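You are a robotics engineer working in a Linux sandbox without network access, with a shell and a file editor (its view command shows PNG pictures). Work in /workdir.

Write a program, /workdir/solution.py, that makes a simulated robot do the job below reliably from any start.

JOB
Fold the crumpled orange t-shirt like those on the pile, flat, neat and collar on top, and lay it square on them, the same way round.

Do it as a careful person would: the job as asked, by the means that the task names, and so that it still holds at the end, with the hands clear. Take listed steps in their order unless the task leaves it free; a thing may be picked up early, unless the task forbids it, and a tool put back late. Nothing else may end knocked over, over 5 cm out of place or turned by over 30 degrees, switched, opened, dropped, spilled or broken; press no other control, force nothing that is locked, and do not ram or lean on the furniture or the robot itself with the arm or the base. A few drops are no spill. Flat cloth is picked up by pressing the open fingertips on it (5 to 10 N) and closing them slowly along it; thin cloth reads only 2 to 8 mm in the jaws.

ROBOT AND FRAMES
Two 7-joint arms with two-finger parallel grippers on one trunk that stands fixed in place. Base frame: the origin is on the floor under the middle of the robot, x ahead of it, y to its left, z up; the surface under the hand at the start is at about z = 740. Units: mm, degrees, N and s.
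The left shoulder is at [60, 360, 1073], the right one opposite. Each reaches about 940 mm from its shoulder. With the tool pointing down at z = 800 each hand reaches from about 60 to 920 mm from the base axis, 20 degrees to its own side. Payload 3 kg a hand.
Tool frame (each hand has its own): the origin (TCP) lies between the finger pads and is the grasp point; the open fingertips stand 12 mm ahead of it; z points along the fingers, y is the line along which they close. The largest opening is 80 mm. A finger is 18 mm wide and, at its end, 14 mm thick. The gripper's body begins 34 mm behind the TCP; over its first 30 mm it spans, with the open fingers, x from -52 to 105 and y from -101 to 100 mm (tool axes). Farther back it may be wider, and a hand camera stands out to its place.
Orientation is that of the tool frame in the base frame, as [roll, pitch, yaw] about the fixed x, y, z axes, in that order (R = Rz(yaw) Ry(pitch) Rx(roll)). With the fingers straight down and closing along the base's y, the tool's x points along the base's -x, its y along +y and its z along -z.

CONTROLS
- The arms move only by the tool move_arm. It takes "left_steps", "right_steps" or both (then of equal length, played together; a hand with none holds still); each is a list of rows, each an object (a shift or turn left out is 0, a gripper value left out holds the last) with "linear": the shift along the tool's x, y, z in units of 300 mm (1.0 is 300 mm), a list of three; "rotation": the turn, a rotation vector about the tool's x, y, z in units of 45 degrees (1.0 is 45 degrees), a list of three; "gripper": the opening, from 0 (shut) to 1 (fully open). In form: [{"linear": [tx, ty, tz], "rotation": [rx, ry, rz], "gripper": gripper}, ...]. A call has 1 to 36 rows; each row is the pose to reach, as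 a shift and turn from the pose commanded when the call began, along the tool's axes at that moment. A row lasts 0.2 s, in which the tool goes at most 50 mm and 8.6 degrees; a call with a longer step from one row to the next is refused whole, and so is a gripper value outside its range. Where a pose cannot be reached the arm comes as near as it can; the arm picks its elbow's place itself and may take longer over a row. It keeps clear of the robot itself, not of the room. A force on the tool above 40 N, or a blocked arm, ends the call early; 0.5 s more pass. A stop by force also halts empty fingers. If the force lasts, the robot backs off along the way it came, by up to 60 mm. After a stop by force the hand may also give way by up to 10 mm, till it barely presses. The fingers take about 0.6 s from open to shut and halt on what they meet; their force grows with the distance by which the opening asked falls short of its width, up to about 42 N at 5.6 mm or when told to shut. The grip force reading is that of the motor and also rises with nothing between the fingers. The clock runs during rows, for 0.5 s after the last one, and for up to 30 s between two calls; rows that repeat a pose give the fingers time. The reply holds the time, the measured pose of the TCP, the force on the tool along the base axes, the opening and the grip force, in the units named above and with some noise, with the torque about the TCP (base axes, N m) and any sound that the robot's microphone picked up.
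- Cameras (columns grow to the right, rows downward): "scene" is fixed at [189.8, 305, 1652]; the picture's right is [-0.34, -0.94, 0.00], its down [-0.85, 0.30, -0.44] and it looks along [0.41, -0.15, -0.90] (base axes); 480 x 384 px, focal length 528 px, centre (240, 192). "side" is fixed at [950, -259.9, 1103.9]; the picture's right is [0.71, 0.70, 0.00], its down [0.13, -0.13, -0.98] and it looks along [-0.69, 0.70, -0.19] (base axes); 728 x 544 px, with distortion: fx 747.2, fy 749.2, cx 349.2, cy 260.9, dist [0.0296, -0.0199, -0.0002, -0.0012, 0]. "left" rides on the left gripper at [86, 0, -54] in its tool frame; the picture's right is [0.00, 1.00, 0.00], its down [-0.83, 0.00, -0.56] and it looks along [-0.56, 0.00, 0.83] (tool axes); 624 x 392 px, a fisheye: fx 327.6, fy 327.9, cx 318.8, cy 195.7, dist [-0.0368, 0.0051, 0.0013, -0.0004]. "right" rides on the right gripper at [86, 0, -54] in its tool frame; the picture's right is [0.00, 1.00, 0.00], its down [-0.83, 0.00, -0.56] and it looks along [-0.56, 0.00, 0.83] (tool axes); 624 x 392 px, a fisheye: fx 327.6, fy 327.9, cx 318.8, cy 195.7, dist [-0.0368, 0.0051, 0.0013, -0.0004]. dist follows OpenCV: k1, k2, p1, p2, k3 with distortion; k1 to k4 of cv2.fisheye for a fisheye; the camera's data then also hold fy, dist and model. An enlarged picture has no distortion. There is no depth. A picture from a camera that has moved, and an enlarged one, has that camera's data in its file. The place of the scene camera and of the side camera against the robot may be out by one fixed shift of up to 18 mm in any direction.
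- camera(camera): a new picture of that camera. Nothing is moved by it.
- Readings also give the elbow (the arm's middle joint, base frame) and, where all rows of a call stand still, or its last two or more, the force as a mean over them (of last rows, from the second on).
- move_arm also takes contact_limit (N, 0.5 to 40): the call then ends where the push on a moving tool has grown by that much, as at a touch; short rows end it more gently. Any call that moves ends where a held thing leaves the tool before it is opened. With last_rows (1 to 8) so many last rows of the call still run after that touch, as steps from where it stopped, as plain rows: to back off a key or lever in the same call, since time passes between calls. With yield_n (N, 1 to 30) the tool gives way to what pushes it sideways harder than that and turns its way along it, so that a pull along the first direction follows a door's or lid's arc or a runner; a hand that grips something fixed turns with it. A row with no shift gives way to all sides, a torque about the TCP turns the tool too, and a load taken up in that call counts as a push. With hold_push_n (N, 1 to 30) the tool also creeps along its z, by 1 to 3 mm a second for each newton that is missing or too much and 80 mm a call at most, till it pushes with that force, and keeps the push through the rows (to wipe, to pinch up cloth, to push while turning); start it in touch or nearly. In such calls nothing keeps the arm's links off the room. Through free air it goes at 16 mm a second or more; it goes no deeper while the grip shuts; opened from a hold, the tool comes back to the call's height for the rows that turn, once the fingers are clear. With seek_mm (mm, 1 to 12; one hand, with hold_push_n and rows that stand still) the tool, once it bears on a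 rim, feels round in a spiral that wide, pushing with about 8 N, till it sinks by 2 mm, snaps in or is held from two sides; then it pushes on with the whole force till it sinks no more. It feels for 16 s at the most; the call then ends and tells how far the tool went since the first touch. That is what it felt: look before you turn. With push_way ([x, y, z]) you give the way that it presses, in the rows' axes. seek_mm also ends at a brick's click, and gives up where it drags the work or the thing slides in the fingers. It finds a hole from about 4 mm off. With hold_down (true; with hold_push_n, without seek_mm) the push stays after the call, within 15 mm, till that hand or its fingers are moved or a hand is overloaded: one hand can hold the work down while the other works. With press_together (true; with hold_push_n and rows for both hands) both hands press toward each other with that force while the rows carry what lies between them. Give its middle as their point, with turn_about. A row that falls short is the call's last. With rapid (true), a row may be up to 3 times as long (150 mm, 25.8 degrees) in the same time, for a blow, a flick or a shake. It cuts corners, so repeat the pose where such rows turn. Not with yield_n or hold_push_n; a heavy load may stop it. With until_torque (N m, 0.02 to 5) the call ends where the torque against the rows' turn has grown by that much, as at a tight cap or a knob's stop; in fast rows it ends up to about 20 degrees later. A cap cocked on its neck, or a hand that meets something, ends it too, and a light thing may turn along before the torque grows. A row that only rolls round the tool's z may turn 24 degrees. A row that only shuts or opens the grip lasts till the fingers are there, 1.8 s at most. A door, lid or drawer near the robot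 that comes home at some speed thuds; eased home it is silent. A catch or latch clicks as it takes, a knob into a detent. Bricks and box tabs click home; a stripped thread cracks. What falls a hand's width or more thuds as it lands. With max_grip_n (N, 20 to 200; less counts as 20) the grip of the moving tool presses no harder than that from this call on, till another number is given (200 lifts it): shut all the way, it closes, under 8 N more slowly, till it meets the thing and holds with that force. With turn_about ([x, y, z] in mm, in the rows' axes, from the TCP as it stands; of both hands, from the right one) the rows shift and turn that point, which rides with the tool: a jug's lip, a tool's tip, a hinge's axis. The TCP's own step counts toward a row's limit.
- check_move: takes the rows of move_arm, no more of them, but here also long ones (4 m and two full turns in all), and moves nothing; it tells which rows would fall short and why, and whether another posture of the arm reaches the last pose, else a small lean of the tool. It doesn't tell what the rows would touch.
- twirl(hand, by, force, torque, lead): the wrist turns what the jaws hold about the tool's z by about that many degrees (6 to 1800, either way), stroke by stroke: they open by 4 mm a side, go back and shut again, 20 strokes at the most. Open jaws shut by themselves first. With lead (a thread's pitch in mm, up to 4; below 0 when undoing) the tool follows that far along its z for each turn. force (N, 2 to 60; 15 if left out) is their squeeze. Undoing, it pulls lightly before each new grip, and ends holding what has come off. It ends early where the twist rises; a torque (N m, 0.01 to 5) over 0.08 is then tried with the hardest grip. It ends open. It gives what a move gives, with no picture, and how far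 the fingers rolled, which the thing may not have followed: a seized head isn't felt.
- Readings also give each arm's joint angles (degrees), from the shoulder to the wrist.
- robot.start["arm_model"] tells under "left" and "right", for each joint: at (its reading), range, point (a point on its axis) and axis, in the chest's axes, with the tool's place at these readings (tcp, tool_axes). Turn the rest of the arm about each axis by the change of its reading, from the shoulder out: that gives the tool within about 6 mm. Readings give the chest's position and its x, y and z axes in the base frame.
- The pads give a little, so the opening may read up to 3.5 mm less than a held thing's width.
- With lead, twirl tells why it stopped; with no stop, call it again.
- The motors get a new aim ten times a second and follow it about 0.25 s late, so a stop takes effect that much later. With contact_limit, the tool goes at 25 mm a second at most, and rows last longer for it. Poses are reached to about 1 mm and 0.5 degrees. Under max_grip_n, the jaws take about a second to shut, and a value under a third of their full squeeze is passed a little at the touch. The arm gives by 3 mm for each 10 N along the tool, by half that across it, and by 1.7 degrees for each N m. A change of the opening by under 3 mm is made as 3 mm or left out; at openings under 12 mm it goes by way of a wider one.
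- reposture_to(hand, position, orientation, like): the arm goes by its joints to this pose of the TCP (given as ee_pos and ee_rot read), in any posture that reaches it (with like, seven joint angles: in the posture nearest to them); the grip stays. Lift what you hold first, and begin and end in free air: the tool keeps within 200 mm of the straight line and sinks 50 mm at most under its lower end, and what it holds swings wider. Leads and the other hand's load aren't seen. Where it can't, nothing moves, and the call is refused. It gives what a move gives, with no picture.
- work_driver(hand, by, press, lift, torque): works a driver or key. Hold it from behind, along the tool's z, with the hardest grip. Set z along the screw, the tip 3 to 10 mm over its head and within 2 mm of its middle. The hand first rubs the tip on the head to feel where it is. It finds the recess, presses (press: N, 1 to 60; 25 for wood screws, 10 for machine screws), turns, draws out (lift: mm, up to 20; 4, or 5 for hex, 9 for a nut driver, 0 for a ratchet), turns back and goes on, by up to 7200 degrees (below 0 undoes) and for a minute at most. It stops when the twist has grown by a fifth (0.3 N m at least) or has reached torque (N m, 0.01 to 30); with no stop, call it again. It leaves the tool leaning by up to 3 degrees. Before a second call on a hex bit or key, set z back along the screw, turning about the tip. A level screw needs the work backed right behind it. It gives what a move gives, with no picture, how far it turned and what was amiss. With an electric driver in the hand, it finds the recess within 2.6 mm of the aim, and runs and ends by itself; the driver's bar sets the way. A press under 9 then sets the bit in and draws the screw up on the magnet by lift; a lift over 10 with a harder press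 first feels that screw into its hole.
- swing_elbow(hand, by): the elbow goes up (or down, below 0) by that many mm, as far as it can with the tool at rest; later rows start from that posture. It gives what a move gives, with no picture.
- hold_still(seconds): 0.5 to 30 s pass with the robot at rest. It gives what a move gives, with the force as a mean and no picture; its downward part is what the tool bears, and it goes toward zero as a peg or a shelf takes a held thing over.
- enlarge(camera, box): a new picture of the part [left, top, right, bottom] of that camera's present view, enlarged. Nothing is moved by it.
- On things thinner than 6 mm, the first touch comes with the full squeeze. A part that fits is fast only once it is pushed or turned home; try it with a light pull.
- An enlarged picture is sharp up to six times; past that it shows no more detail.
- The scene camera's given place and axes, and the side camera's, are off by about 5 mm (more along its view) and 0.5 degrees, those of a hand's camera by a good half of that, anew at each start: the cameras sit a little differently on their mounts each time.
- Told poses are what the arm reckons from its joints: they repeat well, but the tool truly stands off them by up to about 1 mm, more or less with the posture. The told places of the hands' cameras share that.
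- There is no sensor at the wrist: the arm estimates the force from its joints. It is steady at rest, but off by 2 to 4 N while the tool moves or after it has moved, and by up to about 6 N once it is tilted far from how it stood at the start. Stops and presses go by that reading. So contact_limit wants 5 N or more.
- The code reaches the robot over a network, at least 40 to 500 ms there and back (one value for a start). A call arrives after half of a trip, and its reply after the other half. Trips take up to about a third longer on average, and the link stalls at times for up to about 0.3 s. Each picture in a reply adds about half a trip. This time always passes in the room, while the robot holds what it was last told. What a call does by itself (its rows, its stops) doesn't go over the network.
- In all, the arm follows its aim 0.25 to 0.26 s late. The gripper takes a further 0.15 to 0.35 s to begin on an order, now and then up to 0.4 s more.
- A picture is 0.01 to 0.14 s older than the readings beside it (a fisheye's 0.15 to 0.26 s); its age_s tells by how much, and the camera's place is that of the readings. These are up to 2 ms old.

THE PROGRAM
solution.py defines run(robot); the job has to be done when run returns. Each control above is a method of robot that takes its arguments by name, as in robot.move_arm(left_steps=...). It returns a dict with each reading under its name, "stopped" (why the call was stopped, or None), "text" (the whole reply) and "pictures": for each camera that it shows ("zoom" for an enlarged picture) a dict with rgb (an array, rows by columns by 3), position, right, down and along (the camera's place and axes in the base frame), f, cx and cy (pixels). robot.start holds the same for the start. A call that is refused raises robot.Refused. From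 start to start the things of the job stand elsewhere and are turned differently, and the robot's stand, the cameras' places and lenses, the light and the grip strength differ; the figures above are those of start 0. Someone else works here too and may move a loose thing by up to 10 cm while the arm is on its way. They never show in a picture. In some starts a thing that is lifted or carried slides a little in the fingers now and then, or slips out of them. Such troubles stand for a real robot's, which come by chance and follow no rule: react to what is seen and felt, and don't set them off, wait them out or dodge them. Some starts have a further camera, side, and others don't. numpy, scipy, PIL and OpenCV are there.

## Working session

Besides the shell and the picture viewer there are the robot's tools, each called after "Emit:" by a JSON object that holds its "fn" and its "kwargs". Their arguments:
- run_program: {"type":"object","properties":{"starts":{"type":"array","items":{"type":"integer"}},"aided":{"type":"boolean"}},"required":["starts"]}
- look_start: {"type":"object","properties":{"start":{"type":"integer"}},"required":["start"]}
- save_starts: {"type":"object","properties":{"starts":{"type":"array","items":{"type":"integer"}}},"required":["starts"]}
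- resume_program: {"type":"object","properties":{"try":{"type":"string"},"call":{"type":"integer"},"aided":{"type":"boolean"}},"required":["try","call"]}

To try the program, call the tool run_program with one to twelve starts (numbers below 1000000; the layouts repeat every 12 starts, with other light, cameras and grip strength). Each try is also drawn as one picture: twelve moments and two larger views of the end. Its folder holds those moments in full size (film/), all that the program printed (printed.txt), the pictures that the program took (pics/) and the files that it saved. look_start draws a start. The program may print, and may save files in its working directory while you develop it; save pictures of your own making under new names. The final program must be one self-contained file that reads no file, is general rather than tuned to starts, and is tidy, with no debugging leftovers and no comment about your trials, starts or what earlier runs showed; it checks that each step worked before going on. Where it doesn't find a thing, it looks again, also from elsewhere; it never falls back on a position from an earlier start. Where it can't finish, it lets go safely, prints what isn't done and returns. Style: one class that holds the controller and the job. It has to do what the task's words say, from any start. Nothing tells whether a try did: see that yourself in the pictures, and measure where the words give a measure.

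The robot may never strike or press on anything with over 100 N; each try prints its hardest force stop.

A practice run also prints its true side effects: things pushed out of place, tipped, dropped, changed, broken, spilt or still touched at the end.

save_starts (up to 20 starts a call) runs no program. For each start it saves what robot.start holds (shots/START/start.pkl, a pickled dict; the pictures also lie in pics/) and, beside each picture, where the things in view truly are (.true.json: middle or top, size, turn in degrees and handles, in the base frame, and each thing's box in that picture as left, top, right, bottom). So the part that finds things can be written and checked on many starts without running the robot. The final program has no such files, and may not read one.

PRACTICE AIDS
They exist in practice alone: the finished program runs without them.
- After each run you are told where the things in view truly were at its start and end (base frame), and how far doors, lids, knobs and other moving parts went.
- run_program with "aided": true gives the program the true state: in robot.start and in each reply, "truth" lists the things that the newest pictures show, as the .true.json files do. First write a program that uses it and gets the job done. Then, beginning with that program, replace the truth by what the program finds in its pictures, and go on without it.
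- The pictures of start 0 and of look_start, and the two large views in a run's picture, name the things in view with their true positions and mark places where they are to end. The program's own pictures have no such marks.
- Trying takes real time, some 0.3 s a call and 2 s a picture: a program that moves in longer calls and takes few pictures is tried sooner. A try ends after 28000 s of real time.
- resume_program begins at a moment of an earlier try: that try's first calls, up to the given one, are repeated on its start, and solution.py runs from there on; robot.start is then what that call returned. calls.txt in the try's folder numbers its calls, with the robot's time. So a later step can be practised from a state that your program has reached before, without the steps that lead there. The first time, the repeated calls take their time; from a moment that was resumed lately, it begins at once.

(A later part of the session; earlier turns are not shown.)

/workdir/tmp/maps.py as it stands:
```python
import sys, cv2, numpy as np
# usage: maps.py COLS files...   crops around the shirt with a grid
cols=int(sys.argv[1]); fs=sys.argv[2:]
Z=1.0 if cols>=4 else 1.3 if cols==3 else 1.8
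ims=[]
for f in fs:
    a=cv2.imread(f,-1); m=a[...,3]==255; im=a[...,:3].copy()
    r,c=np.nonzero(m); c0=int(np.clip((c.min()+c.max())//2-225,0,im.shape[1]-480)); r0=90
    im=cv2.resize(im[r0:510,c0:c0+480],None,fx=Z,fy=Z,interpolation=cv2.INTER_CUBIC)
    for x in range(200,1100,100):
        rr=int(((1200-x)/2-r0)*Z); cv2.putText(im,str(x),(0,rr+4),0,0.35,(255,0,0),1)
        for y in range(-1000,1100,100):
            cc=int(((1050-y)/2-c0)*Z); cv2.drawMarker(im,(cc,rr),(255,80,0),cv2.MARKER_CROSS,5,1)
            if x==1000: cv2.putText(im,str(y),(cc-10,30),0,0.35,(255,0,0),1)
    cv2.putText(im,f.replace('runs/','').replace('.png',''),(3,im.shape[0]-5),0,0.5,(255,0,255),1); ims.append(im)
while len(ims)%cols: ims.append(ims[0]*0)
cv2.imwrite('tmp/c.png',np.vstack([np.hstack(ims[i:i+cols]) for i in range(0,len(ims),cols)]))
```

```bash
cd /workdir; python tmp/maps.py 5 runs/013_start{0,1,14,7}/map0[2-6].png; cut -c1-250 runs/013_start7/log.txt
```

```text
  #1 t=2.1 (1) l[450,151,1291] F[1,1,0] o80.1 j[12,95,108,25] r[450,-349,1292] F[0,2,0] o80.1 j[-1,103,110,2]
table 268.0 624.0 -676.0
pile [ 475. -393.] 0.0 (354.0, 278.0)
work [ 530. -170.]
map 1 after call 3
  #4 t=8.6 (9) l[319,191,862] F[1,0,0] o56.1 j[15,164,38,-9] r[484,-156,862] F[-1,1,-2] o56.1 j[1,143,28,-112]
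  #5 t=10.1 (11) l[319,191,782] F[0,-1,1] o56.1 j[13,164,18,0] r[484,-156,783] F[-2,2,0] o56.1 j[1,142,16,-111]
  #6 t=13.5 (27) l[319,190,754] F[0,0,2] o56.1 j[7,163,9,5] r[484,-156,755] F[0,0,0] o56.1 j[1,140,13,-111]
  #7 t=14.6 (35) l[320,190,754] F[1,0,0] o56.1 j[7,163,9,5] r[484,-156,754] F[1,0,3] o56.1 j[1,140,13,-111]
  #8 t=16.6 (52) l[320,191,754] F[1,1,3] o26.4 j[6,163,8,6] r[484,-156,754] F[0,-1,4] o25.5 j[1,140,12,-111]
  #9 t=19.4 (78) l[320,191,754] F[1,0,4] o4.6 j[5,164,8,6] r[483,-155,754] F[1,0,3] o5.5 j[2,140,12,-111]
  #10 t=24.9 (144) l[619,422,1453] F[0,-2,0] o4.4 j[-14,49,107,-98] r[619,-24,1451] F[0,2,-3] o5.3 j[7,49,88,-58]
      T [[623, -57, 1438], [627, 440, 1438], [599, 407, 925], [672, -5, 1018]] [634.0, 113.0, 871.0]
  snap 11
  #12 t=30.4 (201) l[617,422,1455] F[-1,-2,1] o4.4 j[-15,48,108,-98] r[617,-24,1453] F[1,5,-1] o5.3 j[9,49,87,-58]
      T [[621, -57, 1440], [625, 441, 1440], [643, 425, 929], [722, 7, 1026]] [654.0, 121.0, 871.0]
  snap 13
  #14 t=33.4 (233) l[819,421,1443] F[-2,-2,0] o4.4 j[-13,47,61,-97] r[819,-24,1442] F[0,5,-1] o5.1 j[2,48,32,-66]
      T [[830, -54, 1429], [834, 440, 1436], [830, 403, 920], [891, 8, 1018]] [867.0, 110.0, 869.0]
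  #15 t=38.2 (291) l[309,423,1062] F[1,-2,0] o4.4 j[-15,164,75,-92] r[308,-23,1061] F[1,4,-1] o4.4 j[13,143,59,-41]
      T [[313, -56, 1059], [312, 442, 1044], [598, 409, 741], [432, -73, 742]] [707.0, 129.0, 742.0]
  #16 t=39.9 (310) l[310,423,1062] F[0,0,1] o40.3 j[-15,164,75,-92] r[309,-24,1062] F[1,2,-1] o4.4 j[13,143,59,-41]
      T [[314, -57, 1059], [333, 212, 784], [552, 389, 741], [435, -80, 742]] [706.0, 131.0, 742.0]
  #17 t=41.7 (327) l[309,423,1143] F[1,0,1] o40.3 j[-13,152,87,-92] r[309,-24,1062] F[1,2,-1] o4.4 j[13,143,59,-41]
      T [[314, -57, 1059], [333, 212, 785], [552, 389, 741], [435, -80, 742]] [706.0, 131.0, 742.0]
  #18 t=42.9 (340) l[309,423,1142] F[0,1,0] o40.3 j[-13,152,87,-92] r[309,-94,1011] F[1,0,-2] o4.4 j[9,156,52,-47]
      T [[314, -127, 1009], [327, 206, 787], [552, 388, 741], [435, -80, 743]] [705.0, 131.0, 742.0]
  #19 t=46.6 (378) l[569,180,1293] F[1,0,-1] o80.1 j[18,69,114,21] r[309,-94,1012] F[1,0,-2] o4.4 j[9,156,52,-47]
      T [[314, -127, 1009], [328, 206, 787], [552, 388, 741], [435, -80, 743]] [705.0, 131.0, 742.0]
map 2 after call 20
shoulder [660.  76.]
  #21 t=50.3 (414) l[660,75,862] F[1,0,-1] o49.9 j[16,100,45,33] r[309,-94,1012] F[1,0,-2] o4.4 j[9,156,52,-47]
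      T [[314, -127, 1009], [328, 206, 787], [552, 388, 741], [435, -80, 743]] [705.0, 131.0, 742.0]
  #22 t=52.0 (430) l[660,76,766] F[0,0,0] o49.9 j[13,98,37,35] r[309,-93,1012] F[1,0,-2] o4.4 j[9,156,52,-47]
      T [[314, -127, 1009], [327, 206, 787], [552, 388, 741], [435, -80, 743]] [705.0, 131.0, 742.0]
  #23 t=54.1 (448) l[660,76,755] F[-2,0,4] o49.9 j[12,98,36,35] r[309,-93,1012] F[1,0,-2] o4.4 j[9,156,52,-47]
      T [[314, -127, 1009], [327, 206, 787], [552, 388, 741], [435, -80, 743]] [705.0, 131.0, 742.0]
  #24 t=56.7 (469) l[660,76,755] F[0,0,4] o24.2 j[12,97,36,35] r[309,-93,1012] F[1,0,-2] o4.4 j[9,156,52,-47]
      T [[314, -127, 1009], [327, 206, 787], [552, 388, 741], [435, -80, 743]] [702.0, 127.0, 742.0]
  #25 t=59.1 (491) l[660,76,756] F[0,-1,4] o3.3 j[12,98,36,35] r[309,-94,1012] F[1,0,-2] o4.4 j[9,156,52,-47]
      T [[314, -127, 1009], [327, 206, 787], [551, 387, 741], [435, -80, 743]] [703.0, 119.0, 742.0]
  #26 t=64.8 (557) l[814,323,1368] F[-1,0,-1] o3.1 j[-2,48,71,92] r[814,-146,1367] F[0,2,-2] o4.4 j[-5,48,63,-75]
      T [[820, -179, 1362], [796, -130, 978], [805, 358, 948], [872, 210, 1104]] [826.0, 363.0, 1313.0]
  #27 t=70.8 (610) l[814,454,1369] F[-1,0,0] o3.1 j[-2,48,70,81] r[814,-146,1367] F[0,2,-1] o4.4 j[-5,48,63,-75]
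      T [[820, -179, 1362], [794, -85, 971], [770, 430, 947], [860, 320, 1109]] [824.0, 492.0, 1312.0]
stretched 600.0
  #28 t=73.0 (633) l[934,441,1323] F[-2,0,0] o3.1 j[-4,47,29,83] r[894,-146,1366] F[1,2,-1] o4.4 j[-4,48,30,-77]
      T [[901, -178, 1360], [886, -112, 970], [905, 409, 903], [982, 297, 1072]] [956.0, 476.0, 1269.0]
  snap 29
  #30 t=79.7 (700) l[358,443,788] F[2,0,1] o3.1 j[-6,164,19,73] r[312,-145,787] F[0,2,0] o4.2 j[4,164,11,-46]
      T [[317, -177, 786], [659, -121, 750], [746, 417, 748], [587, 300, 751]] [383.0, 480.0, 755.0]
  snap 31
  #32 t=81.8 (720) l[358,443,787] F[2,0,0] o40.0 j[-5,164,20,72] r[312,-145,787] F[0,2,0] o40.3 j[4,164,11,-46]
  #33 t=83.7 (727) l[344,444,867] F[1,0,-1] o40.0 j[-7,164,42,75] r[299,-145,866] F[-1,1,-1] o40.3 j[7,164,35,-50]
  #34 t=87.9 (730) l[548,329,1292] F[1,0,-1] o80.1 j[-4,82,112,3] r[509,-170,1291] F[1,1,0] o80.1 j[0,84,110,22]
map 3 after call 36
body [ 427.6 -116.9] 86.9
grips 34.0 -201.0 532.0 -272.0 -307.0
  #37 t=93.3 (738) l[728,399,863] F[0,1,0] o40.0 j[1,100,45,-96] r[629,-94,862] F[1,2,-1] o40.0 j[5,110,40,-60]
  #38 t=95.0 (742) l[728,400,768] F[0,0,1] o40.0 j[0,97,37,-96] r[629,-93,766] F[-1,1,-1] o40.0 j[4,108,31,-59]
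  #39 t=97.1 (756) l[729,399,757] F[-1,0,6] o40.0 j[0,96,36,-96] r[630,-93,755] F[0,2,4] o40.0 j[4,107,30,-59]
  #40 t=98.6 (768) l[729,399,757] F[0,0,4] o20.5 j[0,96,36,-96] r[630,-93,755] F[1,1,4] o20.2 j[4,107,30,-58]
  #41 t=101.0 (787) l[729,399,757] F[1,0,5] o4.2 j[0,96,36,-96] r[630,-93,755] F[0,0,4] o4.2 j[4,107,31,-58]
  #42 t=106.3 (829) l[824,343,1406] F[-2,0,-2] o4.0 j[4,47,66,-88] r[823,-146,1346] F[0,2,-1] o4.0 j[6,50,61,-73]
      T [[878, -224, 933], [846, -168, 1328], [831, 362, 1400], [785, 225, 747]] [844.0, 412.0, 1050.0]
  #43 t=110.1 (851) l[824,412,1405] F[-2,-3,1] o4.0 j[4,49,63,-94] r[823,-145,1346] F[0,5,0] o4.0 j[7,50,61,-73]
      T [[877, -188, 925], [848, -164, 1327], [831, 431, 1400], [825, 224, 759]] [851.0, 425.0, 1046.0]
stretched 562.6
  #44 t=112.0 (864) l[914,403,1405] F[-2,-1,-1] o4.0 j[2,48,26,-92] r[903,-145,1346] F[-1,5,-1] o4.0 j[6,48,29,-73]
      T [[984, -203, 935], [932, -164, 1336], [922, 423, 1404], [954, 231, 756]] [964.0, 432.0, 1052.0]
  snap 45
  #46 t=118.6 (908) l[297,404,825] F[3,-3,-1] o3.5 j[-6,164,47,-100] r[343,-145,786] F[0,4,0] o3.7 j[6,162,6,-43]
      T [[728, -210, 754], [360, -165, 765], [292, 423, 813], [861, 236, 741]] [584.0, 455.0, 742.0]
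  snap 47
  #48 t=122.2 (935) l[494,404,769] F[-1,-2,2] o3.5 j[-2,147,11,-99] r[435,-145,768] F[1,3,2] o3.7 j[6,148,10,-51]
      T [[728, -210, 754], [440, -168, 747], [495, 425, 758], [861, 236, 741]] [584.0, 455.0, 742.0]
  snap 49
  #50 t=124.3 (949) l[494,405,769] F[0,-1,0] o39.6 j[-2,147,11,-99] r[435,-145,768] F[1,2,1] o39.6 j[6,148,11,-51]
  #51 t=126.4 (958) l[552,405,848] F[0,0,0] o39.6 j[-2,139,27,-96] r[493,-145,847] F[0,1,-1] o39.6 j[12,141,26,-59]
  #52 t=130.7 (961) l[549,329,1293] F[1,-1,0] o79.4 j[1,83,112,3] r[509,-171,1292] F[0,1,-2] o79.6 j[12,84,110,21]
map 4 after call 54
body [ 484.9 -189.5] 85.0
grips 25.0 -211.0 524.0 -272.0 -370.0
  #55 t=136.1 (966) l[802,308,863] F[0,0,-1] o39.6 j[9,76,56,-87] r[697,-183,862] F[0,3,-2] o39.6 j[10,101,44,-64]
  #56 t=137.9 (970) l[802,308,767] F[0,0,1] o39.6 j[8,72,49,-87] r[697,-182,767] F[0,1,-2] o39.6 j[9,99,36,-63]
  #57 t=140.1 (982) l[802,308,756] F[0,-1,3] o39.6 j[8,72,48,-87] r[697,-182,756] F[0,1,4] o39.6 j[8,98,35,-62]
  #58 t=142.6 (996) l[802,308,756] F[0,-1,3] o18.0 j[8,72,48,-87] r[697,-183,756] F[2,2,2] o20.2 j[9,99,35,-63]
  #59 t=148.4 (1028) l[802,308,756] F[0,-1,3] o2.6 j[8,72,48,-87] r[697,-183,756] F[0,1,3] o3.3 j[9,99,35,-62]
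near fold [ 97.1 162.5]
  #60 t=152.1 (1051) l[538,319,769] F[1,0,0] o2.6 j[8,139,16,-81] r[664,-180,769] F[0,1,-1] o2.2 j[9,107,32,-61]
      T [[693, -212, 756], [473, -160, 746], [529, 409, 757], [621, 301, 749]] [588.0, 455.0, 742.0]
  snap 61
  #62 t=154.3 (1065) l[538,319,769] F[0,0,0] o39.6 j[8,139,16,-81] r[664,-180,768] F[0,1,-1] o40.3 j[9,107,32,-61]
  #63 t=156.4 (1074) l[479,317,848] F[0,0,0] o39.6 j[16,153,22,-86] r[604,-181,848] F[0,1,-1] o40.3 j[12,122,34,-61]
  #64 t=160.0 (1078) l[548,329,1293] F[1,0,1] o79.6 j[18,83,112,4] r[508,-171,1292] F[0,1,0] o80.1 j[13,85,110,22]
map 5 after call 66
packet [ 553.8 -196.9] 94.1 681.0 285.9 -4.5
  #67 t=166.9 (1084) l[654,-161,862] F[0,-1,1] o61.6 j[33,51,70,-124] r[446,-143,862] F[0,1,1] o62.0 j[18,154,10,62]
  #68 t=168.9 (1085) l[654,-161,862] F[-1,0,0] o61.6 j[2,52,66,-134] r[446,-144,862] F[0,1,1] o62.0 j[18,154,10,62]
  #69 t=170.4 (1087) l[655,-161,773] F[1,0,1] o61.6 j[2,48,60,-133] r[446,-143,774] F[0,2,-1] o62.0 j[1,142,4,102]
  #70 t=173.2 (1097) l[655,-161,756] F[1,0,0] o61.6 j[3,48,58,-133] r[446,-143,759] F[0,3,2] o62.0 j[1,139,4,109]
  #71 t=174.4 (1102) l[655,-161,755] F[0,0,4] o61.8 j[3,47,59,-134] r[446,-143,759] F[0,2,3] o61.8 j[1,139,4,109]
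  #72 t=176.4 (1114) l[655,-161,755] F[0,1,5] o29.5 j[3,48,58,-134] r[446,-142,758] F[0,4,8] o31.0 j[1,139,4,112]
  #73 t=178.7 (1127) l[655,-161,755] F[-2,2,5] o4.2 j[3,48,58,-134] r[446,-142,758] F[0,3,7] o7.9 j[0,139,4,112]
draw 41.0
  #74 t=180.4 (1138) l[655,-160,807] F[-1,0,1] o4.2 j[4,50,62,-134] r[446,-143,806] F[0,4,0] o7.7 j[4,147,5,89]
      T [[652, -196, 777], [473, -145, 796], [523, 361, 752], [623, 287, 749]] [578.0, 440.0, 742.0]
  #75 t=186.3 (1180) l[621,344,777] F[0,-1,1] o4.2 j[-3,123,25,-177] r[416,297,779] F[0,2,1] o7.7 j[21,79,45,86]
      T [[614, 303, 767], [442, 295, 770], [523, 362, 751], [623, 288, 749]] [578.0, 440.0, 742.0]
  snap 76
  #77 t=188.2 (1193) l[621,344,777] F[1,-1,0] o40.3 j[-3,123,25,-177] r[415,297,779] F[0,2,0] o39.6 j[21,79,45,86]
  #78 t=190.5 (1208) l[615,422,857] F[0,1,0] o40.3 j[-6,126,34,-185] r[409,376,858] F[-1,2,0] o39.6 j[24,50,63,78]
  #79 t=196.3 (1213) l[551,332,1289] F[1,0,0] o80.1 j[-7,83,111,3] r[509,-171,1291] F[1,-1,-1] o79.6 j[24,85,110,21]
map 6 after call 81
packet [534.6  90.4] 94.0 376.0 285.1 -0.4
landing 0 0 [ 475. -393.]
  #82 t=203.2 (1222) l[647,114,861] F[0,-1,0] o62.0 j[8,108,41,-150] r[420,103,862] F[0,1,1] o61.6 j[28,123,32,85]
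  #83 t=204.9 (1223) l[647,114,860] F[0,0,0] o62.0 j[8,108,41,-150] r[421,104,862] F[0,1,0] o61.6 j[7,125,26,76]
  #84 t=206.4 (1228) l[647,113,789] F[-1,0,1] o62.0 j[8,106,35,-148] r[421,104,790] F[0,2,2] o61.6 j[2,122,19,82]
  #85 t=210.1 (1255) l[648,112,763] F[0,-1,4] o62.0 j[7,105,33,-147] r[421,105,763] F[0,0,3] o61.6 j[0,120,16,84]
  #86 t=211.9 (1268) l[648,112,764] F[0,-2,3] o62.0 j[7,105,33,-147] r[421,104,762] F[0,1,3] o61.6 j[0,121,16,85]
  #87 t=213.4 (1279) l[648,113,762] F[0,0,5] o31.9 j[6,105,33,-147] r[421,105,762] F[0,3,6] o31.5 j[0,120,17,85]
  #88 t=215.5 (1299) l[648,112,763] F[-2,0,5] o9.0 j[7,105,32,-147] r[421,105,762] F[1,2,6] o7.3 j[0,120,17,85]
  #89 t=224.2 (1373) l[659,-278,1177] F[-1,0,0] o7.7 j[37,47,50,-32] r[660,-500,1187] F[1,0,-1] o6.2 j[-38,85,89,-114]
      T [[660, -260, 894], [650, -468, 924], [649, -406, 878], [669, -309, 974]] [696.0, -342.0, 816.0]
  snap 90
  #91 t=229.2 (1410) l[325,-278,816] F[0,0,3] o7.5 j[37,91,50,-2] r[325,-506,816] F[1,1,1] o6.2 j[-47,163,32,-147]
      T [[526, -246, 748], [520, -499, 792], [573, -418, 787], [511, -273, 791]] [667.0, -343.0, 779.0]
  snap 92
  #93 t=235.6 (1453) l[325,-278,816] F[-1,1,1] o40.3 j[37,91,50,-2] r[325,-506,816] F[0,1,1] o40.0 j[-47,163,32,-147]
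  #94 t=237.8 (1465) l[286,-278,895] F[0,-1,-1] o40.5 j[43,96,55,0] r[285,-507,896] F[0,1,-1] o40.0 j[-47,164,55,-122]
  #95 t=242.2 (1467) l[449,300,1151] F[0,1,1] o80.1 j[21,136,74,-2] r[286,-506,896] F[0,0,0] o40.0 j[-48,164,55,-122]
  #96 t=245.7 (1468) l[450,300,1151] F[0,0,0] o80.1 j[21,136,74,-2] r[505,-393,1292] F[1,1,-1] o80.1 j[-4,92,110,-4]
map 7 after call 97
```

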